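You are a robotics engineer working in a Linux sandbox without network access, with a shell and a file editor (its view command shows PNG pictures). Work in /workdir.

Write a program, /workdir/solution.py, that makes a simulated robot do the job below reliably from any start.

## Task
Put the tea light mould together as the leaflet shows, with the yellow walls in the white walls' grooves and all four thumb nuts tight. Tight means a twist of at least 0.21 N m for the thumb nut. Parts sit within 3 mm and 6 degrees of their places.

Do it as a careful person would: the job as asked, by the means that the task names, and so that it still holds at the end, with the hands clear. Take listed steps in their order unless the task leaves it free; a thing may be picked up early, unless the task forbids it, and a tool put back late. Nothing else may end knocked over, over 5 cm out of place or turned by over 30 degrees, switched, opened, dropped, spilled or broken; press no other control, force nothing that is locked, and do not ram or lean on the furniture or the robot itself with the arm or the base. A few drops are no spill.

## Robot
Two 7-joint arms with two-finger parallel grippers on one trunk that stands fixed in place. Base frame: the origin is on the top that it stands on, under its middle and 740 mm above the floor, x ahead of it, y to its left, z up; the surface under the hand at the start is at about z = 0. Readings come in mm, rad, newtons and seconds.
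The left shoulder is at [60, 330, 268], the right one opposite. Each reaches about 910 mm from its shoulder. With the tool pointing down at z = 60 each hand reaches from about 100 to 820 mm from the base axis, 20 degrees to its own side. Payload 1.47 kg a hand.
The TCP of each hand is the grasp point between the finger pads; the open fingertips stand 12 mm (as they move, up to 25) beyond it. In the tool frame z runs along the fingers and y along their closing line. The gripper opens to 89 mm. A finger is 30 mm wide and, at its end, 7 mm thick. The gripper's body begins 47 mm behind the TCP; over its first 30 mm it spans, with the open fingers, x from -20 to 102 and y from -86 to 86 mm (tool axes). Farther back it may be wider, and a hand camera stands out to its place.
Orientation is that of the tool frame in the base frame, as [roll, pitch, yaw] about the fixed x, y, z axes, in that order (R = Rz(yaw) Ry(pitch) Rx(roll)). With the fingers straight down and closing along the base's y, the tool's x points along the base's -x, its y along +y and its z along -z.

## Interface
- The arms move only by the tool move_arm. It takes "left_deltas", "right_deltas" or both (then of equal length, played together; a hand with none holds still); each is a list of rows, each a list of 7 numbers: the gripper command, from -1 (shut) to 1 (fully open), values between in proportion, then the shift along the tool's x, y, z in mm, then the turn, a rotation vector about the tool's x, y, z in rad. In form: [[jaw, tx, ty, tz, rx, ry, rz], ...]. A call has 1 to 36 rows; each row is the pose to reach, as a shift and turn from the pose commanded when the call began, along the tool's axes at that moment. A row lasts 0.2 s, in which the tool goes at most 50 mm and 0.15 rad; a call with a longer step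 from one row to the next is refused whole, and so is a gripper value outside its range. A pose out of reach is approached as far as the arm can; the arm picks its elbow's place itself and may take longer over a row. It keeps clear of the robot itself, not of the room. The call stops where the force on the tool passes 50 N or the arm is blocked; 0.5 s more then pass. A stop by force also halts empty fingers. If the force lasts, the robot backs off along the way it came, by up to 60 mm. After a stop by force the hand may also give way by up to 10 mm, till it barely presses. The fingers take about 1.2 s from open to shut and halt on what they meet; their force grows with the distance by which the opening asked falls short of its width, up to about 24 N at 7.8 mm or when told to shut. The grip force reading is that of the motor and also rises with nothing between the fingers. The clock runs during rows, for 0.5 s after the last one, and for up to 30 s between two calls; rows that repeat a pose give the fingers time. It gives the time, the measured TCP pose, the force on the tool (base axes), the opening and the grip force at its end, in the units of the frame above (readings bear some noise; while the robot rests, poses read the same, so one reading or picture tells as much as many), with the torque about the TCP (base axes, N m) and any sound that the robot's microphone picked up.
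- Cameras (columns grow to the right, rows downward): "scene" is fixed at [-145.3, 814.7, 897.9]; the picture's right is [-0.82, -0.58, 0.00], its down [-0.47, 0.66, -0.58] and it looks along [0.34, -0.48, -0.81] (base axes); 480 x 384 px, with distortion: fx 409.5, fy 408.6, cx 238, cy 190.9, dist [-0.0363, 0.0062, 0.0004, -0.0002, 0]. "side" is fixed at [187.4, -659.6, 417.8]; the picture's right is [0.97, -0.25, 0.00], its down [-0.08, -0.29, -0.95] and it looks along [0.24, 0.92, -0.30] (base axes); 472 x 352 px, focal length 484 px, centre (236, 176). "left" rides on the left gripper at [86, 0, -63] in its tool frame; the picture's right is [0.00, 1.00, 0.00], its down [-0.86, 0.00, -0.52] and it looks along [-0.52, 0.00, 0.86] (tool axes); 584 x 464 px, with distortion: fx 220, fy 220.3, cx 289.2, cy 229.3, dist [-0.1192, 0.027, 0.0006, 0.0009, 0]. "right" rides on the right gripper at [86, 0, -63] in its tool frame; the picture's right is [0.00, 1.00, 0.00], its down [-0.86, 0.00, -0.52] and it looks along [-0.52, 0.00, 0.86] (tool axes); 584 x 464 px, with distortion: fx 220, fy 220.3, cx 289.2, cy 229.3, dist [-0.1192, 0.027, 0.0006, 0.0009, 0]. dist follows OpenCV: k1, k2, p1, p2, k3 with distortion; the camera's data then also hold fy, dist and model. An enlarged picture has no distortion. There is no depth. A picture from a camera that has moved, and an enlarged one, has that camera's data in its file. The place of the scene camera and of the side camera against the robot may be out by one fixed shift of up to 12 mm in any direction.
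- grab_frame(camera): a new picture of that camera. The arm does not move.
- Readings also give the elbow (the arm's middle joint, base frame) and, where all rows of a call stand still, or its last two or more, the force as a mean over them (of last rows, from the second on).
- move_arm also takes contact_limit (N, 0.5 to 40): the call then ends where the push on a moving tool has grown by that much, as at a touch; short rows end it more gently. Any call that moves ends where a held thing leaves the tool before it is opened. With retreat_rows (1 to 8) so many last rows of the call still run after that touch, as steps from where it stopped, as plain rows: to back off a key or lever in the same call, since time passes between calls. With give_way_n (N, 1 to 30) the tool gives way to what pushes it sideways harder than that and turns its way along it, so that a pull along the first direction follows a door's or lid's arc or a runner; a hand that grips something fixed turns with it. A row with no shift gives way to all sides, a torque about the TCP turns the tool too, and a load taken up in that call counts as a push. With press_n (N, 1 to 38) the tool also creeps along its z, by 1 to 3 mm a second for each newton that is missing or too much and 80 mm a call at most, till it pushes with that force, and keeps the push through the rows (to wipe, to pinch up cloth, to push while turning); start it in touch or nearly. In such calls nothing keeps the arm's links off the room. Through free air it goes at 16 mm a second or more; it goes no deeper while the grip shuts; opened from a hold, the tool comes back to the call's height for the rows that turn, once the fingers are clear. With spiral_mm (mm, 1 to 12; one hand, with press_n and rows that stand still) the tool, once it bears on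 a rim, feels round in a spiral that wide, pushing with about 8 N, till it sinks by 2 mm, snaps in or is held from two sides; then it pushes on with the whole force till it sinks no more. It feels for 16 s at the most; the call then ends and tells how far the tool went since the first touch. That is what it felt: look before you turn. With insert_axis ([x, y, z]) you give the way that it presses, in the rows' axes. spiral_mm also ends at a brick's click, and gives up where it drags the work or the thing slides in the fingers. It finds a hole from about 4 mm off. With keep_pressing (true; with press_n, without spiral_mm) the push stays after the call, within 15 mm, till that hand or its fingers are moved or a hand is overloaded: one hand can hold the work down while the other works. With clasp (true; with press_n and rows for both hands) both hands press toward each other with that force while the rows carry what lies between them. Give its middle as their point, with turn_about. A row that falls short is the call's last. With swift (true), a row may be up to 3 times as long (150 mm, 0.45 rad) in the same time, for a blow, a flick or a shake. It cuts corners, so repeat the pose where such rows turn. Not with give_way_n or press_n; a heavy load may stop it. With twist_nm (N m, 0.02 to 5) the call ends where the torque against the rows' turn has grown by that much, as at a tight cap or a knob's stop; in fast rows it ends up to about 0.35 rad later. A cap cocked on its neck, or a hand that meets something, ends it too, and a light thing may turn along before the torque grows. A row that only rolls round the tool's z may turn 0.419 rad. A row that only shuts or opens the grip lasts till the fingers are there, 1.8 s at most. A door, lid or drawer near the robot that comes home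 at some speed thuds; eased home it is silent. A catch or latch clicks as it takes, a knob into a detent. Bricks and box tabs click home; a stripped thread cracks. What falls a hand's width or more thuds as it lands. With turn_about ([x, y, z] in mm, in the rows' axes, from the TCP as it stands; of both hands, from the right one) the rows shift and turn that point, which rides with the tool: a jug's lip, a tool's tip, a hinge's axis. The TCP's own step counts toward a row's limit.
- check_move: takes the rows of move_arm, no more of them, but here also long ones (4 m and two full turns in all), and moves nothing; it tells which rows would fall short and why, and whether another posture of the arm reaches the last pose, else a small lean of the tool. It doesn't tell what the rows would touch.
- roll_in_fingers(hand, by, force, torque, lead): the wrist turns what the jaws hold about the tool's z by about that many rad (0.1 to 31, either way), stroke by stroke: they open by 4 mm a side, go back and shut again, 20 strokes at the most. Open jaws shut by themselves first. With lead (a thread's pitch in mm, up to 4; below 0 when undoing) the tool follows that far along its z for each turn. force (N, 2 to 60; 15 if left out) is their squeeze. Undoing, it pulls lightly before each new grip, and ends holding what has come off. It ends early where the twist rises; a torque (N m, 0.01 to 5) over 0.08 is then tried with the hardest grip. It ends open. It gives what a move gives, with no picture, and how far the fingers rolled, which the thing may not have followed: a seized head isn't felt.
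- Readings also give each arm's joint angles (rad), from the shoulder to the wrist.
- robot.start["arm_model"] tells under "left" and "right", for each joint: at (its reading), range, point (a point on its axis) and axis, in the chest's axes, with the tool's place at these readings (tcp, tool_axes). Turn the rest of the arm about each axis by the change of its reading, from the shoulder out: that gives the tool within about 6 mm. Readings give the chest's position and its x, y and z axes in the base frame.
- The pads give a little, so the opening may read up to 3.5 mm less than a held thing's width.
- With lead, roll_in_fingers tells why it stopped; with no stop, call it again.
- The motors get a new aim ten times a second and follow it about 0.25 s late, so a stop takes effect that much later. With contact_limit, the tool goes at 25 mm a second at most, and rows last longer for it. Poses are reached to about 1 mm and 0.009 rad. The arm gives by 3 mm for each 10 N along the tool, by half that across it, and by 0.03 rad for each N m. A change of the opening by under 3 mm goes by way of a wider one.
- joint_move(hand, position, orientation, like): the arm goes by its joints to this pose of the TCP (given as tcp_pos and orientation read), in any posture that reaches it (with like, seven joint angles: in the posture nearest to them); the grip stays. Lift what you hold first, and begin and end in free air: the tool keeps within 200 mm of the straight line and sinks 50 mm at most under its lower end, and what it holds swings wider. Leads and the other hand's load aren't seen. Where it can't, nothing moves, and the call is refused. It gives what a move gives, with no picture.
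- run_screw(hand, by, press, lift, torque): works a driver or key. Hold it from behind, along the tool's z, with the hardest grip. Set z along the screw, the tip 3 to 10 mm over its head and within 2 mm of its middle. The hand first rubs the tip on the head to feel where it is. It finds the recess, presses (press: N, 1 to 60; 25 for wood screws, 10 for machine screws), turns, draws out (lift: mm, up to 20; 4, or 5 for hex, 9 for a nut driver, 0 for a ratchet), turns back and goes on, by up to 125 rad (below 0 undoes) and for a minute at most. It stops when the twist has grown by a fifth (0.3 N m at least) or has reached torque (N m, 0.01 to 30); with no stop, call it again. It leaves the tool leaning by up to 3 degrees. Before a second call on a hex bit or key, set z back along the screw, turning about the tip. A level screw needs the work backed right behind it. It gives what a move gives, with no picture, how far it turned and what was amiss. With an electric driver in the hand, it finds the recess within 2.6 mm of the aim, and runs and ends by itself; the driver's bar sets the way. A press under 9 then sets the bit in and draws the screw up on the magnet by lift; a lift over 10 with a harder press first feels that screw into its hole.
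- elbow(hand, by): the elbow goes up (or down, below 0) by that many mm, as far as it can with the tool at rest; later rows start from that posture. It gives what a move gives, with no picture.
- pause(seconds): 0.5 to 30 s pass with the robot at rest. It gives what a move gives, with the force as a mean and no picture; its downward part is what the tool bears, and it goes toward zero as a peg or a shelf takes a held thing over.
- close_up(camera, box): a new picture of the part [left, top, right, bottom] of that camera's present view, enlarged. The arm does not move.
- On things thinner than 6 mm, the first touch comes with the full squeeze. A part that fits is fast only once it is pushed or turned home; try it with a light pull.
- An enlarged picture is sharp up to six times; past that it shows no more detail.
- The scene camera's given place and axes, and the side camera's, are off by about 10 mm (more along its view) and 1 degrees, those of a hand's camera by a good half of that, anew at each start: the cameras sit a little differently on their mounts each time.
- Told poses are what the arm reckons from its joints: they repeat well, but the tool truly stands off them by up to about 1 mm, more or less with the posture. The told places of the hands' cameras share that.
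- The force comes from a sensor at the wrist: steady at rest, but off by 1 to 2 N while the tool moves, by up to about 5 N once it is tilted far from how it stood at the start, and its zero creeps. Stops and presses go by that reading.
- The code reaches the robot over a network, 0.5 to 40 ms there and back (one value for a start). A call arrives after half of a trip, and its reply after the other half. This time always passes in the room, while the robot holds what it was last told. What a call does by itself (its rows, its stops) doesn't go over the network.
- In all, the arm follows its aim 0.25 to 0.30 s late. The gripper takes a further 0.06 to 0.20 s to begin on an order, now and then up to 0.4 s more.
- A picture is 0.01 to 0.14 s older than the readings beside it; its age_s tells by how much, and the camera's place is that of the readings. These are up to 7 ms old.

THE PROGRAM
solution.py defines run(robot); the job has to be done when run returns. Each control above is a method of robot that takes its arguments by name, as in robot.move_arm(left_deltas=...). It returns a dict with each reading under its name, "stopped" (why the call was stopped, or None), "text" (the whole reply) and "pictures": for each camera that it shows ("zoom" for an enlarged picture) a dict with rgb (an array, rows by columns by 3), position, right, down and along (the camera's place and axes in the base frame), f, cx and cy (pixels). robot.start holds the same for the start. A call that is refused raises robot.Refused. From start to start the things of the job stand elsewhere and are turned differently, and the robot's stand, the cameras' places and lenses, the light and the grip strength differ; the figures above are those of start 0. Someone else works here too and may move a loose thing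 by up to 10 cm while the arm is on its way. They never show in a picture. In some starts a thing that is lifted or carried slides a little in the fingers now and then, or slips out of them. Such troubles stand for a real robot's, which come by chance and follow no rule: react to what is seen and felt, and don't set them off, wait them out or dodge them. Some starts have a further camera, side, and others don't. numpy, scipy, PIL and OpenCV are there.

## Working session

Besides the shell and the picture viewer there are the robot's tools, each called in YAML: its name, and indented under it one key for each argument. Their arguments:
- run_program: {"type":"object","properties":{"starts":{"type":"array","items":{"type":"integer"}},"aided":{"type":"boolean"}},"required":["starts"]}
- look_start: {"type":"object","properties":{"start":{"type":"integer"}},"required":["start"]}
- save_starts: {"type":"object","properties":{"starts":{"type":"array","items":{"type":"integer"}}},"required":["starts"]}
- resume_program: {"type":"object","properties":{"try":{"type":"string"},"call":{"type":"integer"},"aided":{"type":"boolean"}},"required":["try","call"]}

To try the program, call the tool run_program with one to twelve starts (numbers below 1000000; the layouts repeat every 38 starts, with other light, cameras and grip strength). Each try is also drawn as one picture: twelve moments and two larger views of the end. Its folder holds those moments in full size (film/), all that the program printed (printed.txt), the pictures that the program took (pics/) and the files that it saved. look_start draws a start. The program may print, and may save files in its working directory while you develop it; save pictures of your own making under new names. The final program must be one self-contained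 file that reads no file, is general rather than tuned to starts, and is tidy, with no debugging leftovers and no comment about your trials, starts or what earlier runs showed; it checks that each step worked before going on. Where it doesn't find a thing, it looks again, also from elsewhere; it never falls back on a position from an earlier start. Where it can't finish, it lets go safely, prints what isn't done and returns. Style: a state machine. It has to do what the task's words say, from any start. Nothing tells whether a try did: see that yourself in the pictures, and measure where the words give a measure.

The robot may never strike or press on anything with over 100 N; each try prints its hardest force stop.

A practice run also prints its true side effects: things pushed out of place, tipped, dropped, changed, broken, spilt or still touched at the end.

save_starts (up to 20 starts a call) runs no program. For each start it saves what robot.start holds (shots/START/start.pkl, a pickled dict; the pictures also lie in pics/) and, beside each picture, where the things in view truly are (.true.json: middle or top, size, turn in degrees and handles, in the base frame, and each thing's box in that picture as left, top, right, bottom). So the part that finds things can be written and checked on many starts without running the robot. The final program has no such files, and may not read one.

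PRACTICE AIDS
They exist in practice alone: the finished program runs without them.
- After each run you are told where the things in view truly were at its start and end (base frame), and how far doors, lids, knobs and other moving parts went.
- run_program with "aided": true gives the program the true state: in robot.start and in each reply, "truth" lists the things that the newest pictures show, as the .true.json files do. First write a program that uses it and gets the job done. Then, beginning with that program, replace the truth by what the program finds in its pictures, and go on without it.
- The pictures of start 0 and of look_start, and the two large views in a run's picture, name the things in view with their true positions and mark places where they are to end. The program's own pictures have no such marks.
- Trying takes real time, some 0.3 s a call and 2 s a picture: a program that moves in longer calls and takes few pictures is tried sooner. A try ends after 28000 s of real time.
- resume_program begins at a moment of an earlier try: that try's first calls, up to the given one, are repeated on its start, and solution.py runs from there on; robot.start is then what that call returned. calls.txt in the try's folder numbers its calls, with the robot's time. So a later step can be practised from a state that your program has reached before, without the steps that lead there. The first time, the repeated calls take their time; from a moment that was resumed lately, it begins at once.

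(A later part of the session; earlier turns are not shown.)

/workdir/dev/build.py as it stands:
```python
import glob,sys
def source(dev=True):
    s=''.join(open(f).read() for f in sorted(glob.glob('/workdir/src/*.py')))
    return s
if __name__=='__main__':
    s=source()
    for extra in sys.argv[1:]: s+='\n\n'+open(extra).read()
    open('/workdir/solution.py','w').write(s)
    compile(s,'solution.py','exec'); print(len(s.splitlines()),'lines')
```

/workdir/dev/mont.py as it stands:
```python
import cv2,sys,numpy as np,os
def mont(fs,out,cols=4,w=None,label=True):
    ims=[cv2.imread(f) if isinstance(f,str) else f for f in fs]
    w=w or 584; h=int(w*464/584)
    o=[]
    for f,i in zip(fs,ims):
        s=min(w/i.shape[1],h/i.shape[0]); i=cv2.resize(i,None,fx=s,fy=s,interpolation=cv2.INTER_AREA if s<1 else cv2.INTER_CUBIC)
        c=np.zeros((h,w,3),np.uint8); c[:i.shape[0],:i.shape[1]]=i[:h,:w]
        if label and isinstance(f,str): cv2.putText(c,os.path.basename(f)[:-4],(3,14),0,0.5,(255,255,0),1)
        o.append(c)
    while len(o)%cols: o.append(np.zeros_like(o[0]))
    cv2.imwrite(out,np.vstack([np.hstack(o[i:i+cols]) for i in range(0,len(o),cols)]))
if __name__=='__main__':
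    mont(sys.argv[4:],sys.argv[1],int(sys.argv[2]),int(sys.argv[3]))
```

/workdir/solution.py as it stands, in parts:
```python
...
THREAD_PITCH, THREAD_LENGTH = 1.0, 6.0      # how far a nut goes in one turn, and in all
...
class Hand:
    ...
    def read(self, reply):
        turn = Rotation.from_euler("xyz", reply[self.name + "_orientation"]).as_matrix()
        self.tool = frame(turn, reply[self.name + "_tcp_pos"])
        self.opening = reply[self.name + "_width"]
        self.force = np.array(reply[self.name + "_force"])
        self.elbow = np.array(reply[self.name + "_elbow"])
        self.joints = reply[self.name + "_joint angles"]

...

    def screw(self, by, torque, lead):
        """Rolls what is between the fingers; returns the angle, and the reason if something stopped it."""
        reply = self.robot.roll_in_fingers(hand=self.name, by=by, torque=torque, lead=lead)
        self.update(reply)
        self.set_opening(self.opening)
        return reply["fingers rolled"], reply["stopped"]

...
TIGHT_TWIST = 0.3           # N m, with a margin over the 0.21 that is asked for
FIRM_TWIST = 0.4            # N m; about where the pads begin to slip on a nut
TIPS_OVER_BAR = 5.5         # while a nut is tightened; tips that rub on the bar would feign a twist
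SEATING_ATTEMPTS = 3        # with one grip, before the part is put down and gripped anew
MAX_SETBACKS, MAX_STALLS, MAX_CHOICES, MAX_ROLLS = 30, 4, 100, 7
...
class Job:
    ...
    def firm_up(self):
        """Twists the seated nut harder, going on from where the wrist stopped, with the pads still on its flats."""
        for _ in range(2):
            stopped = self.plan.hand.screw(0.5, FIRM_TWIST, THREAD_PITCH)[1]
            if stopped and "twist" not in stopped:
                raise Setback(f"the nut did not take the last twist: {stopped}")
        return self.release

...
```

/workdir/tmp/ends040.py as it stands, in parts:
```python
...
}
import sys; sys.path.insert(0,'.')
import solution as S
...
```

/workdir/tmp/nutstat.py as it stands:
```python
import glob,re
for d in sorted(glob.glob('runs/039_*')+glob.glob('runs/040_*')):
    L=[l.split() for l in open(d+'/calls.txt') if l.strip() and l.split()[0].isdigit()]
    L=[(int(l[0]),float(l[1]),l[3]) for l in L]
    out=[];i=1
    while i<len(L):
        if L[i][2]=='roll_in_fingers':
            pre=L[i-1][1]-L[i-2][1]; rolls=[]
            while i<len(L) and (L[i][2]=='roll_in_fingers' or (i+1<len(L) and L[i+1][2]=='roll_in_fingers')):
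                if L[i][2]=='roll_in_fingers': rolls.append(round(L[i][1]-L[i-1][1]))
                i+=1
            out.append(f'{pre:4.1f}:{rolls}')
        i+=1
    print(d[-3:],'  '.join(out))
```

run_program:
  starts: [224,225,226,227,228,229,230,231,232,233,234,235]

```text
start 224: the program ran to its end; ended at 1344 s after 478 calls; force stops 0; side effects: none; picture: runs/046_start224/film.png
truly, at the start (base frame, mm): mould plate middle [331.0, 165.0, 39.0], turned -90.0 degrees; mould core middle [248.0, -19.0, 10.0], turned -89.0 degrees; long mould wall middle [402.0, 315.0, 20.0], turned -179.0 degrees; short mould wall middle [178.0, 457.0, 20.0], turned 83.0 degrees; clamp bar middle [308.0, -139.0, 16.0], turned -119.0 degrees; mould core middle [482.0, -146.0, 10.0], turned 141.0 degrees; long mould wall middle [192.0, 265.0, 20.0], turned 81.0 degrees; short mould wall middle [302.0, 437.0, 20.0], turned -48.0 degrees; clamp bar middle [272.0, -204.0, 16.0], turned -119.0 degrees; thumb nut middle [223.0, 62.0, 8.0], turned -117.0 degrees; thumb nut middle [454.0, 102.0, 8.0], turned -143.0 degrees; thumb nut middle [433.0, -207.0, 8.0], turned -104.0 degrees; thumb nut middle [174.0, -78.0, 8.0], turned -25.0 degrees; mould leaflet middle [632.0, 178.0, 133.0], turned -90.0 degrees; clamp bar rest middle [290.0, -171.0, 6.0], turned -119.0 degrees
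truly, at the end (base frame, mm): mould plate middle [328.0, 165.0, 39.0], turned -91.0 degrees; mould core middle [328.0, 131.0, 30.0], turned -46.0 degrees; long mould wall middle [367.0, 163.0, 40.0], turned 89.0 degrees; short mould wall middle [326.0, 88.0, 40.0], turned 89.0 degrees; clamp bar middle [326.0, 74.0, 64.0], turned -91.0 degrees; mould core middle [329.0, 199.0, 30.0], turned 121.0 degrees; long mould wall middle [290.0, 165.0, 40.0], turned -91.0 degrees; short mould wall middle [329.0, 241.0, 40.0], turned -91.0 degrees; clamp bar middle [329.0, 256.0, 64.0], turned -91.0 degrees; thumb nut middle [292.0, 257.0, 75.0], turned -148.0 degrees; thumb nut middle [365.0, 72.0, 75.0], turned 156.0 degrees; thumb nut middle [368.0, 256.0, 75.0], turned -78.0 degrees; thumb nut middle [289.0, 73.0, 75.0], turned -43.0 degrees; stud holder middle [346.0, -783.0, 6.0], turned -90.0 degrees
Setback in grasp: the arm was stopped in row 7 (left hand): the held thing left the tool; the commanded pose is now the measured one
Setback in carry: the arm was stopped in row 7 (left hand): the held thing left the tool; the commanded pose is now the measured one
The mould is put together and all four nuts are tight.

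start 225: the program ran to its end; ended at 1269 s after 419 calls; force stops 0; side effects: none; picture: runs/046_start225/film.png
truly, at the start (base frame, mm): mould plate middle [246.0, 15.0, 39.0], turned 92.0 degrees; mould core middle [183.0, -200.0, 10.0], turned -158.0 degrees; long mould wall middle [298.0, 181.0, 20.0], turned -178.0 degrees; short mould wall middle [333.0, 317.0, 20.0], turned -143.0 degrees; clamp bar middle [308.0, -221.0, 16.0], turned -105.0 degrees; mould core middle [116.0, -94.0, 10.0], turned -126.0 degrees; long mould wall middle [305.0, 237.0, 20.0], turned -174.0 degrees; short mould wall middle [430.0, 30.0, 20.0], turned -54.0 degrees; clamp bar middle [289.0, -293.0, 16.0], turned -105.0 degrees; thumb nut middle [104.0, 97.0, 8.0], turned -125.0 degrees; thumb nut middle [419.0, -153.0, 8.0], turned -97.0 degrees; thumb nut middle [356.0, 76.0, 8.0], turned 51.0 degrees; thumb nut middle [398.0, -262.0, 8.0], turned -48.0 degrees; mould leaflet middle [577.0, 26.0, 133.0], turned -89.0 degrees; clamp bar rest middle [299.0, -257.0, 6.0], turned -105.0 degrees
truly, at the end (base frame, mm): mould plate middle [243.0, 12.0, 39.0], turned 91.0 degrees; mould core middle [243.0, 46.0, 30.0], turned -142.0 degrees; long mould wall middle [281.0, 14.0, 40.0], turned 91.0 degrees; short mould wall middle [240.0, 89.0, 40.0], turned -89.0 degrees; clamp bar middle [244.0, -79.0, 64.0], turned -89.0 degrees; mould core middle [243.0, -21.0, 30.0], turned -139.0 degrees; long mould wall middle [204.0, 12.0, 40.0], turned -89.0 degrees; short mould wall middle [243.0, -64.0, 40.0], turned -89.0 degrees; clamp bar middle [241.0, 104.0, 64.0], turned -89.0 degrees; thumb nut middle [203.0, 104.0, 75.0], turned -156.0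 degrees; thumb nut middle [283.0, -79.0, 75.0], turned -125.0 degrees; thumb nut middle [279.0, 105.0, 75.0], turned 5.0 degrees; thumb nut middle [207.0, -80.0, 75.0], turned -56.0 degrees; resin clock face middle [286.0, -500.0, 46.0], turned -65.0 degrees
The mould is put together and all four nuts are tight.

start 226: the program ran to its end; ended at 1491 s after 542 calls; force stops 0; side effects: none; picture: runs/046_start226/film.png
truly, at the start (base frame, mm): mould plate middle [281.0, 8.0, 39.0], turned -178.0 degrees; mould core middle [185.0, -137.0, 10.0], turned 1.0 degrees; long mould wall middle [263.0, 240.0, 20.0], turned -165.0 degrees; short mould wall middle [273.0, 398.0, 20.0], turned 8.0 degrees; clamp bar middle [399.0, -174.0, 16.0], turned -89.0 degrees; mould core middle [123.0, -231.0, 10.0], turned -81.0 degrees; long mould wall middle [363.0, 142.0, 20.0], turned 0.0 degrees; short mould wall middle [335.0, 352.0, 20.0], turned 41.0 degrees; clamp bar middle [400.0, -248.0, 16.0], turned -89.0 degrees; thumb nut middle [544.0, -262.0, 8.0], turned 53.0 degrees; thumb nut middle [286.0, -294.0, 8.0], turned -33.0 degrees; thumb nut middle [358.0, -102.0, 8.0], turned -93.0 degrees; thumb nut middle [569.0, -187.0, 8.0], turned 146.0 degrees; mould leaflet middle [600.0, 92.0, 133.0], turned -92.0 degrees; clamp bar rest middle [399.0, -211.0, 6.0], turned -89.0 degrees; resin clock face middle [336.0, -450.0, 46.0], turned -65.0 degrees
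truly, at the end (base frame, mm): mould plate middle [281.0, 8.0, 39.0], turned -178.0 degrees; mould core middle [247.0, 7.0, 30.0], turned 3.0 degrees; long mould wall middle [279.0, 46.0, 40.0], turned -178.0 degrees; short mould wall middle [204.0, 6.0, 40.0], turned -178.0 degrees; clamp bar middle [190.0, 6.0, 64.0], turned 2.0 degrees; mould core middle [315.0, 9.0, 30.0], turned -79.0 degrees; long mould wall middle [282.0, -30.0, 40.0], turned 2.0 degrees; short mould wall middle [357.0, 11.0, 40.0], turned 2.0 degrees; clamp bar middle [373.0, 12.0, 64.0], turned 2.0 degrees; thumb nut middle [372.0, 50.0, 75.0], turned 51.0 degrees; thumb nut middle [188.0, 43.0, 75.0], turned 8.0 degrees; thumb nut middle [374.0, -26.0, 75.0], turned -125.0 degrees; thumb nut middle [190.0, -33.0, 75.0], turned -149.0 degrees; resin clock face middle [336.0, -450.0, 46.0], turned -65.0 degrees; clock face block middle [336.0, -450.0, 20.0], turned -90.0 degrees
Setback in carry: the arm was stopped in row 7 (right hand): the held thing left the tool; the commanded pose is now the measured one
Setback in grasp: the long wall is no longer between the fingers
The mould is put together and all four nuts are tight.

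start 227: the program ran to its end; ended at 1330 s after 507 calls; force stops 0; side effects: none; picture: runs/046_start227/film.png
truly, at the start (base frame, mm): mould plate middle [179.0, 13.0, 39.0], turned 98.0 degrees; mould core middle [482.0, -301.0, 10.0], turned -111.0 degrees; long mould wall middle [357.0, 197.0, 20.0], turned 177.0 degrees; short mould wall middle [312.0, 46.0, 20.0], turned 62.0 degrees; clamp bar middle [301.0, -219.0, 16.0], turned -82.0 degrees; mould core middle [409.0, 140.0, 10.0], turned 11.0 degrees; long mould wall middle [373.0, 309.0, 20.0], turned -30.0 degrees; short mould wall middle [402.0, 423.0, 20.0], turned -79.0 degrees; clamp bar middle [312.0, -293.0, 16.0], turned -82.0 degrees; thumb nut middle [559.0, -180.0, 8.0], turned 156.0 degrees; thumb nut middle [425.0, -108.0, 8.0], turned -53.0 degrees; thumb nut middle [93.0, -216.0, 8.0], turned -158.0 degrees; thumb nut middle [420.0, -330.0, 8.0], turned 121.0 degrees; mould leaflet middle [628.0, 98.0, 133.0], turned -89.0 degrees; clamp bar rest middle [306.0, -256.0, 6.0], turned -82.0 degrees; resin clock face middle [336.0, -450.0, 46.0], turned -65.0 degrees
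truly, at the end (base frame, mm): mould plate middle [179.0, 12.0, 39.0], turned 98.0 degrees; mould core middle [183.0, -22.0, 30.0], turned -44.0 degrees; long mould wall middle [217.0, 16.0, 40.0], turned 98.0 degrees; short mould wall middle [168.0, 87.0, 40.0], turned 97.0 degrees; clamp bar middle [190.0, -79.0, 64.0], turned -83.0 degrees; mould core middle [174.0, 46.0, 30.0], turned 19.0 degrees; long mould wall middle [141.0, 6.0, 40.0], turned -82.0 degrees; short mould wall middle [188.0, -64.0, 40.0], turned -83.0 degrees; clamp bar middle [166.0, 104.0, 64.0], turned -82.0 degrees; thumb nut middle [153.0, -84.0, 75.0], turned -177.0 degrees; thumb nut middle [229.0, -74.0, 75.0], turned -80.0 degrees; thumb nut middle [129.0, 98.0, 75.0], turned 77.0 degrees; thumb nut middle [204.0, 108.0, 75.0], turned 141.0 degrees; resin clock face middle [336.0, -450.0, 46.0], turned -65.0 degrees
Setback in carry: the arm was stopped in row 1 (right hand): the held thing left the tool; the commanded pose is now the measured one
Setback in grasp: the arm was stopped in row 7 (right hand): the held thing left the tool; the commanded pose is now the measured one
The mould is put together and all four nuts are tight.

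start 228: the program ran to its end; ended at 1345 s after 605 calls; force stops 0; side effects: none; picture: runs/046_start228/film.png
truly, at the start (base frame, mm): mould plate middle [316.0, 296.0, 39.0], turned 85.0 degrees; mould core middle [572.0, 6.0, 10.0], turned -128.0 degrees; long mould wall middle [464.0, 624.0, 20.0], turned 5.0 degrees; short mould wall middle [338.0, 494.0, 20.0], turned -4.0 degrees; clamp bar middle [299.0, 57.0, 16.0], turned -105.0 degrees; mould core middle [186.0, 256.0, 10.0], turned 50.0 degrees; long mould wall middle [173.0, 600.0, 20.0], turned 166.0 degrees; short mould wall middle [451.0, 336.0, 20.0], turned 40.0 degrees; clamp bar middle [280.0, -14.0, 16.0], turned -105.0 degrees; thumb nut middle [127.0, 102.0, 8.0], turned 21.0 degrees; thumb nut middle [446.0, 204.0, 8.0], turned -61.0 degrees; thumb nut middle [423.0, 112.0, 8.0], turned -117.0 degrees; thumb nut middle [597.0, -65.0, 8.0], turned 78.0 degrees; clamp bar rest middle [289.0, 22.0, 6.0], turned -105.0 degrees; mould leaflet middle [598.0, 304.0, 133.0], turned -90.0 degrees; resin clock face middle [336.0, -250.0, 46.0], turned -65.0 degrees
truly, at the end (base frame, mm): mould plate middle [315.0, 296.0, 39.0], turned 85.0 degrees; mould core middle [313.0, 262.0, 30.0], turned -98.0 degrees; long mould wall middle [277.0, 299.0, 40.0], turned -95.0 degrees; short mould wall middle [309.0, 219.0, 40.0], turned -95.0 degrees; clamp bar middle [307.0, 205.0, 64.0], turned -96.0 degrees; mould core middle [319.0, 329.0, 30.0], turned 105.0 degrees; long mould wall middle [353.0, 291.0, 40.0], turned 85.0 degrees; short mould wall middle [322.0, 371.0, 40.0], turned 85.0 degrees; clamp bar middle [324.0, 387.0, 64.0], turned -95.0 degrees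; thumb nut middle [286.0, 391.0, 75.0], turned -2.0 degrees; thumb nut middle [269.0, 207.0, 75.0], turned -101.0 degrees; thumb nut middle [345.0, 201.0, 75.0], turned -156.0 degrees; thumb nut middle [361.0, 384.0, 75.0], turned 72.0 degrees; stud holder middle [346.0, -683.0, 6.0], turned -90.0 degrees; clock movement middle [270.0, -805.0, 27.0], turned -90.0 degrees
Setback in grasp: the mould core is no longer between the fingers
The mould is put together and all four nuts are tight.

start 229: the program ran to its end; ended at 1265 s after 448 calls; force stops 0; side effects: none; picture: runs/046_start229/film.png
truly, at the start (base frame, mm): mould plate middle [299.0, 26.0, 39.0], turned -98.0 degrees; mould core middle [137.0, 100.0, 10.0], turned 60.0 degrees; long mould wall middle [237.0, 249.0, 20.0], turned 176.0 degrees; short mould wall middle [391.0, 208.0, 20.0], turned 162.0 degrees; clamp bar middle [195.0, -154.0, 16.0], turned -98.0 degrees; mould core middle [428.0, 120.0, 10.0], turned -145.0 degrees; long mould wall middle [291.0, 331.0, 20.0], turned 4.0 degrees; short mould wall middle [358.0, 425.0, 20.0], turned 143.0 degrees; clamp bar middle [185.0, -227.0, 16.0], turned -98.0 degrees; thumb nut middle [466.0, -250.0, 8.0], turned 52.0 degrees; thumb nut middle [316.0, -192.0, 8.0], turned 134.0 degrees; thumb nut middle [386.0, -229.0, 8.0], turned 20.0 degrees; thumb nut middle [83.0, -50.0, 8.0], turned 167.0 degrees; mould leaflet middle [580.0, 65.0, 133.0], turned -90.0 degrees; clamp bar rest middle [190.0, -190.0, 6.0], turned -98.0 degrees
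truly, at the end (base frame, mm): mould plate middle [299.0, 26.0, 39.0], turned -97.0 degrees; mould core middle [294.0, -8.0, 30.0], turned 77.0 degrees; long mould wall middle [337.0, 21.0, 40.0], turned 82.0 degrees; short mould wall middle [288.0, -50.0, 40.0], turned 82.0 degrees; clamp bar middle [286.0, -64.0, 64.0], turned -98.0 degrees; mould core middle [303.0, 60.0, 30.0], turned -168.0 degrees; long mould wall middle [260.0, 31.0, 40.0], turned -98.0 degrees; short mould wall middle [309.0, 102.0, 40.0], turned 83.0 degrees; clamp bar middle [312.0, 117.0, 64.0], turned -97.0 degrees; thumb nut middle [348.0, 113.0, 75.0], turned 40.0 degrees; thumb nut middle [325.0, -70.0, 75.0], turned 99.0 degrees; thumb nut middle [249.0, -60.0, 75.0], turned -36.0 degrees; thumb nut middle [273.0, 123.0, 75.0], turned -163.0 degrees; resin clock face middle [286.0, -450.0, 46.0], turned -65.0 degrees; clock face block middle [286.0, -450.0, 20.0], turned -90.0 degrees
Setback in align: the arm was stopped in row 1 (left hand): the held thing left the tool; the commanded pose is now the measured one
The mould is put together and all four nuts are tight.

start 230: the program ran to its end; ended at 1319 s after 429 calls; force stops 0; side effects: none; picture: runs/046_start230/film.png
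truly, at the start (base frame, mm): mould plate middle [236.0, 29.0, 39.0], turned 179.0 degrees; mould core middle [387.0, -283.0, 10.0], turned 38.0 degrees; long mould wall middle [252.0, 150.0, 20.0], turned 176.0 degrees; short mould wall middle [65.0, 169.0, 20.0], turned 58.0 degrees; clamp bar middle [288.0, -247.0, 16.0], turned -123.0 degrees; mould core middle [113.0, -108.0, 10.0], turned 154.0 degrees; long mould wall middle [434.0, 357.0, 20.0], turned -176.0 degrees; short mould wall middle [332.0, 237.0, 20.0], turned -156.0 degrees; clamp bar middle [248.0, -309.0, 16.0], turned -123.0 degrees; thumb nut middle [408.0, 118.0, 8.0], turned -140.0 degrees; thumb nut middle [414.0, 37.0, 8.0], turned 50.0 degrees; thumb nut middle [221.0, -91.0, 8.0], turned -143.0 degrees; thumb nut middle [342.0, -142.0, 8.0], turned -97.0 degrees; mould leaflet middle [567.0, 112.0, 133.0], turned -91.0 degrees
truly, at the end (base frame, mm): mould plate middle [236.0, 28.0, 39.0], turned 179.0 degrees; mould core middle [203.0, 29.0, 30.0], turned 97.0 degrees; long mould wall middle [236.0, 67.0, 40.0], turned 179.0 degrees; short mould wall middle [160.0, 30.0, 40.0], turned -1.0 degrees; clamp bar middle [327.0, 28.0, 64.0], turned 179.0 degrees; mould core middle [270.0, 27.0, 30.0], turned 138.0 degrees; long mould wall middle [235.0, -10.0, 40.0], turned -1.0 degrees; short mould wall middle [312.0, 27.0, 40.0], turned 179.0 degrees; clamp bar middle [145.0, 29.0, 64.0], turned -1.0 degrees; thumb nut middle [145.0, 68.0, 75.0], turned -159.0 degrees; thumb nut middle [329.0, 65.0, 75.0], turned 18.0 degrees; thumb nut middle [143.0, -8.0, 75.0], turned 170.0 degrees; thumb nut middle [327.0, -11.0, 75.0], turned -136.0 degrees; resin clock face middle [286.0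, -500.0, 46.0], turned -65.0 degrees
The mould is put together and all four nuts are tight.

start 231: the program ran to its end; ended at 1319 s after 457 calls; force stops 0; side effects: none; picture: runs/046_start231/film.png
truly, at the start (base frame, mm): mould plate middle [358.0, 231.0, 39.0], turned 31.0 degrees; mould core middle [311.0, -163.0, 10.0], turned 166.0 degrees; long mould wall middle [263.0, 476.0, 20.0], turned 20.0 degrees; short mould wall middle [139.0, 198.0, 20.0], turned 90.0 degrees; clamp bar middle [280.0, -20.0, 16.0], turned -89.0 degrees; mould core middle [47.0, 99.0, 10.0], turned -25.0 degrees; long mould wall middle [359.0, 388.0, 20.0], turned 3.0 degrees; short mould wall middle [545.0, 461.0, 20.0], turned -105.0 degrees; clamp bar middle [282.0, -94.0, 16.0], turned -89.0 degrees; thumb nut middle [465.0, -109.0, 8.0], turned -97.0 degrees; thumb nut middle [433.0, 33.0, 8.0], turned 158.0 degrees; thumb nut middle [445.0, -40.0, 8.0], turned 167.0 degrees; thumb nut middle [390.0, -110.0, 8.0], turned -158.0 degrees; mould leaflet middle [622.0, 157.0, 133.0], turned -87.0 degrees; clamp bar rest middle [281.0, -57.0, 6.0], turned -89.0 degrees
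truly, at the end (base frame, mm): mould plate middle [356.0, 229.0, 39.0], turned 32.0 degrees; mould core middle [328.0, 211.0, 30.0], turned -162.0 degrees; long mould wall middle [336.0, 262.0, 40.0], turned -148.0 degrees; short mould wall middle [292.0, 189.0, 40.0], turned 32.0 degrees; clamp bar middle [279.0, 180.0, 64.0], turned -148.0 degrees; mould core middle [385.0, 247.0, 30.0], turned -68.0 degrees; long mould wall middle [376.0, 197.0, 40.0], turned 33.0 degrees; short mould wall middle [421.0, 270.0, 40.0], turned -148.0 degrees; clamp bar middle [435.0, 278.0, 64.0], turned -148.0 degrees; thumb nut middle [454.0, 246.0, 75.0], turned -110.0 degrees; thumb nut middle [299.0, 148.0, 75.0], turned 132.0 degrees; thumb nut middle [258.0, 212.0, 75.0], turned 155.0 degrees; thumb nut middle [414.0, 310.0, 75.0], turned -154.0 degrees; stud holder middle [346.0, -783.0, 6.0], turned -90.0 degrees
Setback in grasp: the thumb nut is no longer between the fingers
The mould is put together and all four nuts are tight.

start 232: the program ran to its end; ended at 1209 s after 418 calls; force stops 0; side effects: none; picture: runs/046_start232/film.png
truly, at the start (base frame, mm): mould plate middle [331.0, 273.0, 39.0], turned -90.0 degrees; mould core middle [174.0, 320.0, 10.0], turned -21.0 degrees; long mould wall middle [335.0, 433.0, 20.0], turned 177.0 degrees; short mould wall middle [255.0, 603.0, 20.0], turned 48.0 degrees; clamp bar middle [213.0, 23.0, 16.0], turned -71.0 degrees; mould core middle [436.0, 94.0, 10.0], turned 52.0 degrees; long mould wall middle [159.0, 543.0, 20.0], turned -4.0 degrees; short mould wall middle [443.0, 348.0, 20.0], turned 152.0 degrees; clamp bar middle [236.0, -47.0, 16.0], turned -71.0 degrees;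 thumb nut middle [321.0, 101.0, 8.0], turned 43.0 degrees; thumb nut middle [475.0, 10.0, 8.0], turned -33.0 degrees; thumb nut middle [241.0, 92.0, 8.0], turned -33.0 degrees; thumb nut middle [197.0, 174.0, 8.0], turned 104.0 degrees; mould leaflet middle [621.0, 277.0, 133.0], turned -90.0 degrees; clamp bar rest middle [224.0, -12.0, 6.0], turned -71.0 degrees; resin clock face middle [336.0, -250.0, 46.0], turned -65.0 degrees
truly, at the end (base frame, mm): mould plate middle [330.0, 273.0, 39.0], turned -90.0 degrees; mould core middle [331.0, 307.0, 30.0], turned -22.0 degrees; long mould wall middle [369.0, 273.0, 40.0], turned 90.0 degrees; short mould wall middle [330.0, 198.0, 40.0], turned -90.0 degrees; clamp bar middle [330.0, 182.0, 64.0], turned -91.0 degrees; mould core middle [331.0, 240.0, 30.0], turned 67.0 degrees; long mould wall middle [292.0, 274.0, 40.0], turned -90.0 degrees; short mould wall middle [330.0, 350.0, 40.0], turned 90.0 degrees; clamp bar middle [331.0, 365.0, 64.0], turned -90.0 degrees; thumb nut middle [368.0, 181.0, 75.0], turned 40.0 degrees; thumb nut middle [369.0, 365.0, 75.0], turned -29.0 degrees; thumb nut middle [292.0, 181.0, 75.0], turned -47.0 degrees; thumb nut middle [293.0, 365.0, 75.0], turned 123.0 degrees; stud holder middle [346.0, -683.0, 6.0], turned -90.0 degrees; clock movement middle [270.0, -805.0, 27.0], turned -90.0 degrees
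Setback in grasp: the thumb nut is no longer between the fingers
The mould is put together and all four nuts are tight.

start 233: the program ran to its end; ended at 1309 s after 491 calls; force stops 0; side effects: none; picture: runs/046_start233/film.png
truly, at the start (base frame, mm): mould plate middle [330.0, 274.0, 39.0], turned -75.0 degrees; mould core middle [125.0, 11.0, 10.0], turned -117.0 degrees; long mould wall middle [351.0, 474.0, 20.0], turned -19.0 degrees; short mould wall middle [545.0, 599.0, 20.0], turned 38.0 degrees; clamp bar middle [271.0, 38.0, 16.0], turned -52.0 degrees; mould core middle [435.0, -99.0, 10.0], turned 127.0 degrees; long mould wall middle [474.0, 282.0, 20.0], turned -81.0 degrees; short mould wall middle [103.0, 474.0, 20.0], turned -118.0 degrees; clamp bar middle [316.0, -20.0, 16.0], turned -52.0 degrees; thumb nut middle [413.0, 84.0, 8.0], turned -178.0 degrees; thumb nut middle [489.0, -1.0, 8.0], turned 134.0 degrees; thumb nut middle [484.0, 108.0, 8.0], turned 80.0 degrees; thumb nut middle [118.0, 211.0, 8.0], turned -174.0 degrees; clamp bar rest middle [294.0, 9.0, 6.0], turned -52.0 degrees; mould leaflet middle [629.0, 280.0, 133.0], turned -90.0 degrees; resin clock face middle [336.0, -250.0, 46.0], turned -65.0 degrees
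truly, at the end (base frame, mm): mould plate middle [329.0, 274.0, 39.0], turned -75.0 degrees; mould core middle [321.0, 307.0, 30.0], turned -80.0 degrees; long mould wall middle [292.0, 264.0, 40.0], turned -75.0 degrees; short mould wall middle [309.0, 347.0, 40.0], turned -75.0 degrees; clamp bar middle [353.0, 186.0, 64.0], turned -76.0 degrees; mould core middle [338.0, 241.0, 30.0], turned -174.0 degrees; long mould wall middle [366.0, 284.0, 40.0], turned 105.0 degrees; short mould wall middle [348.0, 201.0, 40.0], turned -75.0 degrees; clamp bar middle [305.0, 363.0, 64.0], turned -75.0 degrees; thumb nut middle [390.0, 195.0, 75.0], turned 150.0 degrees; thumb nut middle [342.0, 373.0, 75.0], turned 132.0 degrees; thumb nut middle [316.0, 176.0, 75.0], turned 39.0 degrees; thumb nut middle [269.0, 353.0, 75.0], turned -41.0 degrees; stud holder middle [346.0, -683.0, 6.0], turned -90.0 degrees; clock movement middle [270.0, -805.0, 27.0], turned -90.0 degrees
Setback in grasp: the mould core is no longer between the fingers
Setback in carry: the arm was stopped in row 1 (left hand): the held thing left the tool; the commanded pose is now the measured one
Setback in insert: the short wall stopped 39.3 mm over its seat
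The mould is put together and all four nuts are tight.

start 234: the program ran to its end; ended at 1220 s after 424 calls; force stops 0; side effects: none; picture: runs/046_start234/film.png
truly, at the start (base frame, mm): mould plate middle [224.0, 142.0, 39.0], turned -2.0 degrees; mould core middle [360.0, -40.0, 10.0], turned 10.0 degrees; long mould wall middle [337.0, 262.0, 20.0], turned -8.0 degrees; short mould wall middle [283.0, 497.0, 20.0], turned 99.0 degrees; clamp bar middle [233.0, -185.0, 16.0], turned -117.0 degrees; mould core middle [91.0, -6.0, 10.0], turned -106.0 degrees; long mould wall middle [182.0, 436.0, 20.0], turned 176.0 degrees; short mould wall middle [300.0, 366.0, 20.0], turned -129.0 degrees; clamp bar middle [199.0, -251.0, 16.0], turned -117.0 degrees; thumb nut middle [248.0, 36.0, 8.0], turned -67.0 degrees; thumb nut middle [337.0, -136.0, 8.0], turned -11.0 degrees; thumb nut middle [424.0, -3.0, 8.0], turned -162.0 degrees; thumb nut middle [191.0, -6.0, 8.0], turned 115.0 degrees; mould leaflet middle [569.0, 44.0, 133.0], turned -89.0 degrees
truly, at the end (base frame, mm): mould plate middle [224.0, 143.0, 39.0], turned -2.0 degrees; mould core middle [258.0, 143.0, 30.0], turned 24.0 degrees; long mould wall middle [223.0, 105.0, 40.0], turned -2.0 degrees; short mould wall middle [148.0, 146.0, 40.0], turned -2.0 degrees; clamp bar middle [316.0, 141.0, 64.0], turned 178.0 degrees; mould core middle [189.0, 145.0, 30.0], turned -123.0 degrees; long mould wall middle [225.0, 182.0, 40.0], turned 178.0 degrees; short mould wall middle [300.0, 142.0, 40.0], turned 178.0 degrees; clamp bar middle [132.0, 147.0, 64.0], turned 178.0 degrees; thumb nut middle [314.0, 102.0, 75.0], turned -126.0 degrees; thumb nut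 middle [133.0, 184.0, 75.0], turned -48.0 degrees; thumb nut middle [317.0, 178.0, 75.0], turned 180.0 degrees; thumb nut middle [130.0, 108.0, 75.0], turned 70.0 degrees; resin clock face middle [286.0, -400.0, 46.0], turned -65.0 degrees; stud holder middle [296.0, -833.0, 6.0], turned -90.0 degrees
The mould is put together and all four nuts are tight.

start 235: the program ran to its end; ended at 1222 s after 424 calls; force stops 0; side effects: none; picture: runs/046_start235/film.png
truly, at the start (base frame, mm): mould plate middle [336.0, 30.0, 39.0], turned -87.0 degrees; mould core middle [214.0, -95.0, 10.0], turned 63.0 degrees; long mould wall middle [380.0, 251.0, 20.0], turned 174.0 degrees; short mould wall middle [207.0, 48.0, 20.0], turned 107.0 degrees; clamp bar middle [284.0, -220.0, 16.0], turned -95.0 degrees; mould core middle [455.0, 15.0, 10.0], turned 66.0 degrees; long mould wall middle [343.0, 374.0, 20.0], turned -1.0 degrees; short mould wall middle [178.0, 236.0, 20.0], turned -101.0 degrees; clamp bar middle [278.0, -294.0, 16.0], turned -95.0 degrees; thumb nut middle [464.0, -288.0, 8.0], turned -166.0 degrees; thumb nut middle [474.0, 115.0, 8.0], turned -67.0 degrees; thumb nut middle [128.0, -151.0, 8.0], turned 143.0 degrees; thumb nut middle [471.0, -75.0, 8.0], turned 170.0 degrees; mould leaflet middle [628.0, 74.0, 133.0], turned -89.0 degrees; clamp bar rest middle [281.0, -257.0, 6.0], turned -95.0 degrees; resin clock face middle [336.0, -450.0, 46.0], turned -65.0 degrees
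truly, at the end (base frame, mm): mould plate middle [334.0, 28.0, 39.0], turned -86.0 degrees; mould core middle [332.0, 63.0, 30.0], turned 82.0 degrees; long mould wall middle [372.0, 31.0, 40.0], turned 94.0 degrees; short mould wall middle [328.0, 105.0, 40.0], turned 94.0 degrees; clamp bar middle [341.0, -63.0, 64.0], turned -86.0 degrees; mould core middle [336.0, -5.0, 30.0], turned 55.0 degrees; long mould wall middle [295.0, 26.0, 40.0], turned -86.0 degrees; short mould wall middle [339.0, -48.0, 40.0], turned -86.0 degrees; clamp bar middle [328.0, 120.0, 64.0], turned -86.0 degrees; thumb nut middle [302.0, -66.0, 75.0], turned -162.0 degrees; thumb nut middle [366.0, 123.0, 75.0], turned -110.0 degrees; thumb nut middle [290.0, 117.0, 75.0], turned 129.0 degrees; thumb nut middle [378.0, -61.0, 75.0], turned 113.0 degrees; resin clock face middle [336.0, -450.0, 46.0], turned -65.0 degrees
The mould is put together and all four nuts are tight.
```

```bash
cd /workdir; python3 - <<'EOF'
s=open('tmp/ends040.py').read()
i=s.index('E={'); j=s.index('import sys')
E='''E={
224:"328 165 39 -91;328 131 30 0;367 163 40 89;326 88 40 89;326 74 64 -91;329 199 30 0;290 165 40 -91;329 241 40 -91;329 256 64 -91;292 257 75 0;365 72 75 0;368 256 75 0;289 73 75 0",
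225:"243 12 39 91;243 46 30 0;281 14 40 91;240 89 40 -89;244 -79 64 -89;243 -21 30 0;204 12 40 -89;243 -64 40 -89;241 104 64 -89;203 104 75 0;283 -79 75 0;279 105 75 0;207 -80 75 0",
226:"281 8 39 -178;247 7 30 0;279 46 40 -178;204 6 40 -178;190 6 64 2;315 9 30 0;282 -30 40 2;357 11 40 2;373 12 64 2;372 50 75 0;188 43 75 0;374 -26 75 0;190 -33 75 0",
227:"179 12 39 98;183 -22 30 0;217 16 40 98;168 87 40 97;190 -79 64 -83;174 46 30 0;141 6 40 -82;188 -64 40 -83;166 104 64 -82;153 -84 75 0;229 -74 75 0;129 98 75 0;204 108 75 0",
228:"315 296 39 85;313 262 30 0;277 299 40 -95;309 219 40 -95;307 205 64 -96;319 329 30 0;353 291 40 85;322 371 40 85;324 387 64 -95;286 391 75 0;269 207 75 0;345 201 75 0;361 384 75 0",
229:"299 26 39 -97;294 -8 30 0;337 21 40 82;288 -50 40 82;286 -64 64 -98;303 60 30 0;260 31 40 -98;309 102 40 83;312 117 64 -97;348 113 75 0;325 -70 75 0;249 -60 75 0;273 123 75 0",
230:"236 28 39 179;203 29 30 0;236 67 40 179;160 30 40 -1;327 28 64 179;270 27 30 0;235 -10 40 -1;312 27 40 179;145 29 64 -1;145 68 75 0;329 65 75 0;143 -8 75 0;327 -11 75 0",
231:"356 229 39 32;328 211 30 0;336 262 40 -148;292 189 40 32;279 180 64 -148;385 247 30 0;376 197 40 33;421 270 40 -148;435 278 64 -148;454 246 75 0;299 148 75 0;258 212 75 0;414 310 75 0",
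232:"330 273 39 -90;331 307 30 0;369 273 40 90;330 198 40 -90;330 182 64 -91;331 240 30 0;292 274 40 -90;330 350 40 90;331 365 64 -90;368 181 75 0;369 365 75 0;292 181 75 0;293 365 75 0",
233:"329 274 39 -75;321 307 30 0;292 264 40 -75;309 347 40 -75;353 186 64 -76;338 241 30 0;366 284 40 105;348 201 40 -75;305 363 64 -75;390 195 75 0;342 373 75 0;316 176 75 0;269 353 75 0",
234:"224 143 39 -2;258 143 30 0;223 105 40 -2;148 146 40 -2;316 141 64 178;189 145 30 0;225 182 40 178;300 142 40 178;132 147 64 178;314 102 75 0;133 184 75 0;317 178 75 0;130 108 75 0",
235:"334 28 39 -86;332 63 30 0;372 31 40 94;328 105 40 94;341 -63 64 -86;336 -5 30 0;295 26 40 -86;339 -48 40 -86;328 120 64 -86;302 -66 75 0;366 123 75 0;290 117 75 0;378 -61 75 0",
}
'''
open('tmp/ends046.py','w').write(s[:i]+E+s[j:])
EOF
python3 tmp/ends046.py | tail -12; sed -i "s#glob.glob('runs/039_\*')+glob.glob('runs/040_\*')#glob.glob('runs/046_*')#" tmp/nutstat.py; python3 tmp/nutstat.py; fs=""; for s in $(seq 224 235); do f=$(ls runs/046_start$s/pics/*_zoom.png | tail -1); cp $f tmp/last_$s.png; fs="$fs tmp/last_$s.png"; done; python3 dev/mont.py tmp/last046.png 4 440 $fs; cmp solution.py runs/046_start235/solution.py && echo same
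```

```text
224 worst offset 1.7 mm, worst turn 0 deg seats filled 12 long walls (y, turn) [(39, 180), (-38, 0)]
225 worst offset 1.7 mm, worst turn 0 deg seats filled 12 long walls (y, turn) [(-38, 0), (39, 180)]
226 worst offset 1.5 mm, worst turn 0 deg seats filled 12 long walls (y, turn) [(-38, 0), (38, 180)]
227 worst offset 1.8 mm, worst turn 1 deg seats filled 12 long walls (y, turn) [(-38, 0), (38, 180)]
228 worst offset 1.7 mm, worst turn 1 deg seats filled 12 long walls (y, turn) [(38, 180), (-38, 0)]
229 worst offset 2.2 mm, worst turn 1 deg seats filled 12 long walls (y, turn) [(38, 179), (-39, 359)]
230 worst offset 1.9 mm, worst turn 0 deg seats filled 12 long walls (y, turn) [(-39, 0), (38, 180)]
231 worst offset 1.5 mm, worst turn 1 deg seats filled 12 long walls (y, turn) [(39, 180), (-38, 1)]
232 worst offset 2.0 mm, worst turn 1 deg seats filled 12 long walls (y, turn) [(39, 180), (-38, 0)]
233 worst offset 1.7 mm, worst turn 1 deg seats filled 12 long walls (y, turn) [(-38, 0), (38, 180)]
234 worst offset 1.9 mm, worst turn 0 deg seats filled 12 long walls (y, turn) [(-38, 0), (39, 180)]
235 worst offset 1.3 mm, worst turn 0 deg seats filled 12 long walls (y, turn) [(38, 180), (-39, 0)]
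224  7.3:[65, 66, 17, 15, 13, 12]   8.1:[64, 65, 47, 13, 12, 12]   1.4:[64, 72, 13, 12, 12]   1.3:[66, 74, 14, 12, 12]
225  1.4:[65, 76, 12, 12, 12]   1.4:[64, 74, 13, 13, 12]   1.4:[64, 73, 12, 12, 12]   1.4:[65, 75, 15, 12, 13]
226  6.9:[64, 65, 15, 12, 12, 12]   1.3:[63, 64, 15, 12, 12, 12]   1.3:[64, 66, 15, 12, 12]   1.4:[64, 65, 16, 13, 12, 12]
227  1.4:[65, 64, 16, 6, 6]   1.3:[65, 64, 13, 12, 13]   1.4:[65, 64, 16, 12, 6, 14]   1.3:[66, 72, 12, 12, 12]
228  5.2:[69, 67, 18, 12, 13, 12]   5.6:[68, 67, 29, 14, 13, 13]   5.5:[65, 64, 17, 14, 13, 12]   1.4:[64, 73, 13, 12, 12]
229 16.7:[65, 75, 14, 12, 12]   1.3:[64, 64, 13, 13, 12]   1.3:[63, 65, 16, 13, 12, 12]   1.4:[64, 72, 12, 13, 12]
230 16.7:[65, 64, 15, 12, 12, 12]  16.8:[65, 66, 16, 13, 12, 12]   1.3:[64, 64, 16, 12, 6, 13]   1.3:[64, 65, 17, 13, 12, 12]
231  1.4:[69, 81, 16, 12, 12]  16.8:[66, 65, 16, 13, 14]   6.6:[64, 64, 17, 13, 12, 12]   6.3:[64, 64, 14, 12, 12]
232  1.3:[64, 74, 15, 12, 6]   5.3:[64, 65, 26, 15, 14, 14]   1.3:[64, 64, 14, 13, 6]   1.3:[64, 64, 15, 12, 6]
233  1.4:[65, 65, 15, 12, 7]   1.4:[65, 66, 14, 13, 13]   1.4:[65, 73, 16, 13, 12]   1.4:[66, 74, 14, 13, 12]
234  1.3:[66, 68, 12, 12, 12]   4.7:[65, 73, 12, 12, 12]   4.7:[65, 74, 14, 12, 12]   3.5:[64, 64, 15, 12, 13, 12]
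235 10.3:[64, 65, 13, 13, 12]   1.4:[63, 64, 17, 15, 12, 6]   6.2:[65, 65, 17, 12, 12, 12]   1.4:[64, 64, 18, 14, 12, 12]
same
```

View /workdir/tmp/last046.png

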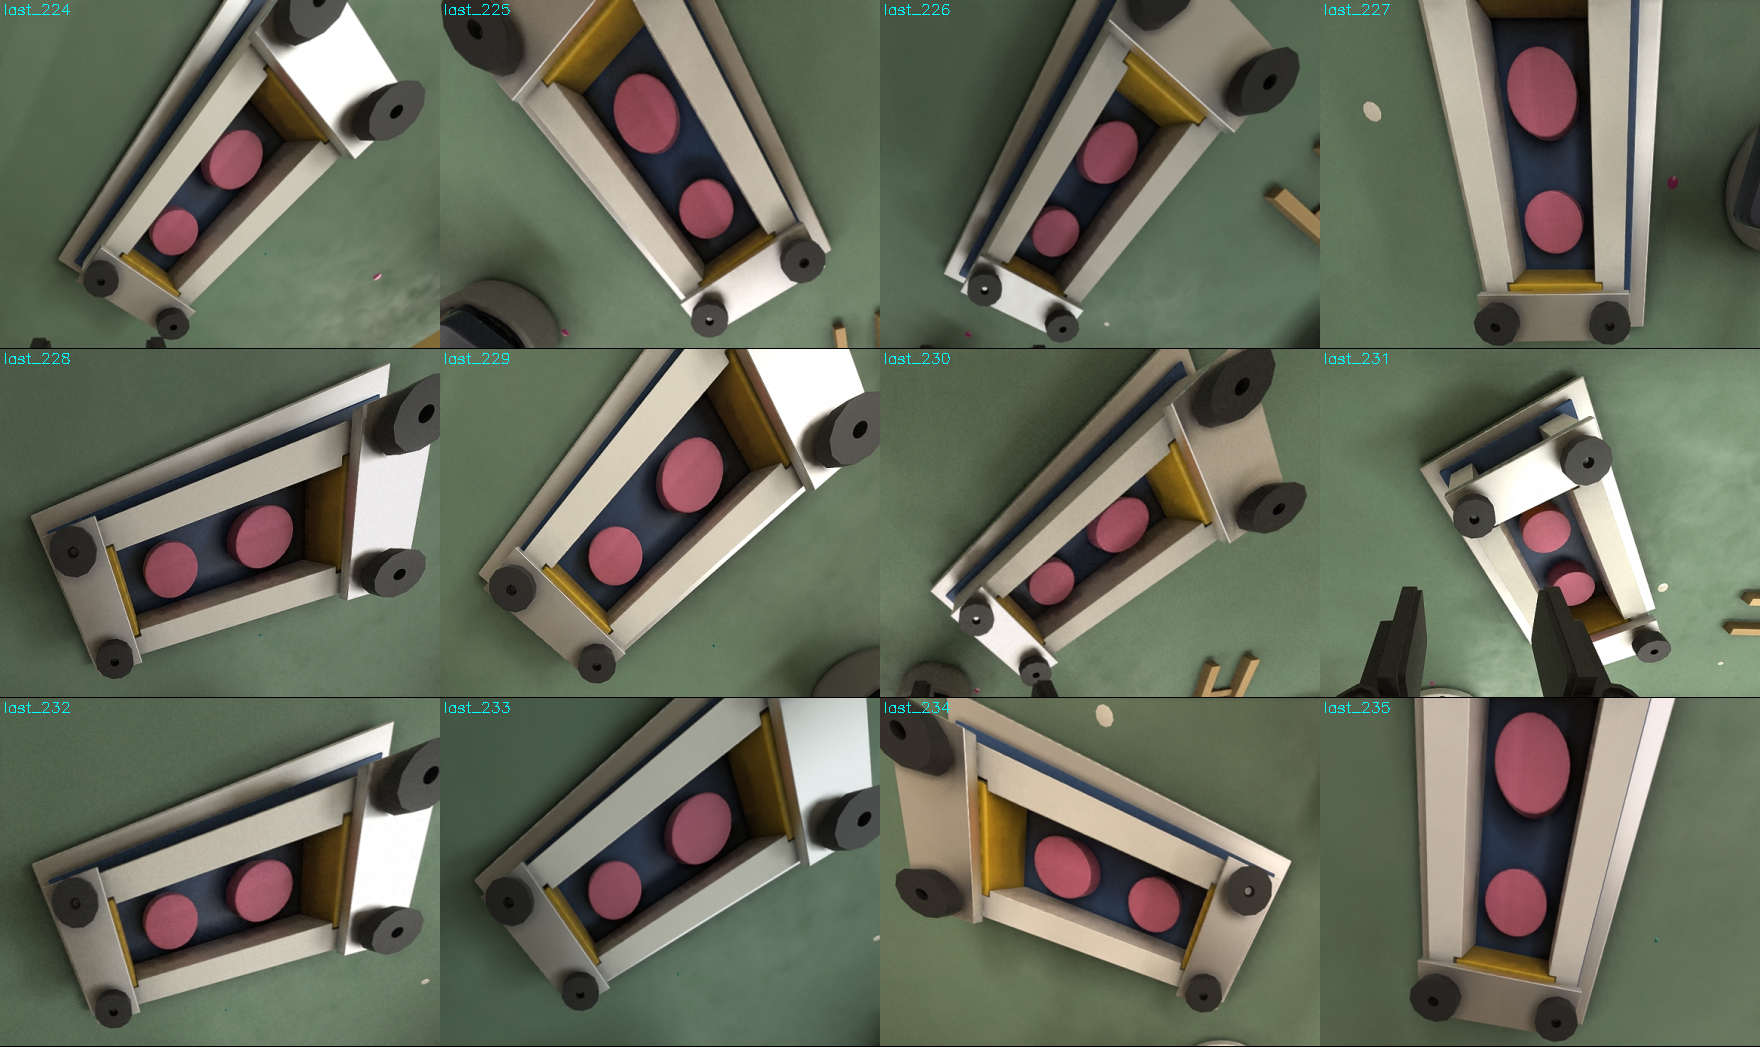

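```bash
cd /workdir; for r in 045 043; do echo $r; awk '$1>491{ if($4=="roll_in_fingers") printf "%.1f ", $2-p; } {p=$2}' runs/${r}_start218/calls.txt; echo; done; cat runs/045_start218/printed.txt | cut -c1-70; grep -n -B1 -A3 roll_in runs/046_start227/calls.txt | head -24
```

```text
045
12.9 6.4 14.0 13.7 13.7 12.7 12.1 14.1 13.8 6.4 12.4 6.5 12.4 14.0 14.1 14.5 
043
12.1 13.0 12.1 11.9 12.2 12.2 8.9 11.8 12.7 12.2 12.3 12.6 12.4 8.5 12.0 13.4 14.1 12.2 12.5 12.4 8.8 11.7 11.9 12.1 12.2 12.3 12.0 8.5 
(265, 142) hand yaw 66.5
   limit 0.3 rolled 0.349 nut yaw 114.0 hand yaw 44.7 | the twist at t
   limit 0.4 rolled 0.506 nut yaw 113.0 hand yaw 16.3 |  []
   limit 0.4 rolled 0.506 nut yaw 113.0 hand yaw -19.9 |  []
   limit 0.4 rolled 0.279 nut yaw 112.0 hand yaw -47.1 | the twist at 
(313, -51) hand yaw 47.8
   limit 0.3 rolled 0.454 nut yaw 175.0 hand yaw 18.6 | the twist at t
   limit 0.4 rolled 0.017 nut yaw 170.0 hand yaw 13.1 | the twist at t
   limit 0.4 rolled 0.017 nut yaw 167.0 hand yaw 8.8 | the twist at th
   limit 0.4 rolled 0.506 nut yaw 166.0 hand yaw -19.6 |  []
(238, -40) hand yaw 58.5
   limit 0.3 rolled 0.524 nut yaw 45.0 hand yaw 52.1 | the twist at th
   limit 0.4 rolled 0.506 nut yaw 45.0 hand yaw 23.3 |  []
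   limit 0.4 rolled 0.017 nut yaw 42.0 hand yaw 19.0 | the twist at th
   limit 0.4 rolled 0.506 nut yaw 42.0 hand yaw -9.5 |  []
(341, 131) hand yaw 58.6
   limit 0.3 rolled 0.017 nut yaw 164.0 hand yaw 51.7 | the twist at t
   limit 0.4 rolled 0.506 nut yaw 163.0 hand yaw 23.1 |  []
   limit 0.4 rolled 0.506 nut yaw 162.0 hand yaw -16.1 |  []
   limit 0.4 rolled 0.506 nut yaw 162.0 hand yaw -54.1 |  []
331-331 414.5 s move_arm
332:332 479.4 s roll_in_fingers
333-333 485.5 s move_arm
334:334 549.6 s roll_in_fingers
335-335 555.7 s move_arm
336:336 571.5 s roll_in_fingers
337:337 577.9 s roll_in_fingers
338:338 583.4 s roll_in_fingers
339-339 584.7 s move_arm
340-340 586.9 s move_arm
341-341 586.9 s close_up
--
400-400 669.6 s move_arm
401:401 734.2 s roll_in_fingers
402-402 740.4 s move_arm
403:403 804.7 s roll_in_fingers
404-404 810.9 s move_arm
405:405 824.1 s roll_in_fingers
406:406 836.3 s roll_in_fingers
407:407 849.7 s roll_in_fingers
408-408 851.0 s move_arm
409-409 853.2 s move_arm
410-410 853.2 s close_up
--
```

```bash
cd /workdir; python3 - <<'EOF'
import glob
def rep(a,b):
    hits=[p for p in glob.glob('src/*.py') if a in open(p).read()]
    assert len(hits)==1 and open(hits[0]).read().count(a)==1,(a,hits)
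    s=open(hits[0]).read().replace(a,b); open(hits[0],'w').write(s)
rep("def screw(self, by, torque, lead):","def screw(self, by, torque, lead, **options):")
rep("by=by, torque=torque, lead=lead)","by=by, torque=torque, lead=lead, **options)")
rep("FIRM_TWIST = 0.4            # N m; about where the pads begin to slip on a nut\n",
    "FIRM_TWIST = 0.4            # N m; about where the pads begin to slip on a nut\nFULL_SQUEEZE = 24           # N\n")
rep("screw(0.5, FIRM_TWIST, THREAD_PITCH)[1]","screw(0.5, FIRM_TWIST, THREAD_PITCH, force=FULL_SQUEEZE)[1]")
EOF
python3 dev/build.py; diff tmp/solution_046.py solution.py; awk 'length>120' solution.py | wc -l; cp solution.py tmp/solution_047.py
```

```text
2574 lines
1541c1541
<     def screw(self, by, torque, lead):
---
>     def screw(self, by, torque, lead, **options):
1543c1543
<         reply = self.robot.roll_in_fingers(hand=self.name, by=by, torque=torque, lead=lead)
---
>         reply = self.robot.roll_in_fingers(hand=self.name, by=by, torque=torque, lead=lead, **options)
2017a2018
> FULL_SQUEEZE = 24           # N
2451c2452
<             stopped = self.plan.hand.screw(0.5, FIRM_TWIST, THREAD_PITCH)[1]
---
>             stopped = self.plan.hand.screw(0.5, FIRM_TWIST, THREAD_PITCH, force=FULL_SQUEEZE)[1]
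0
```

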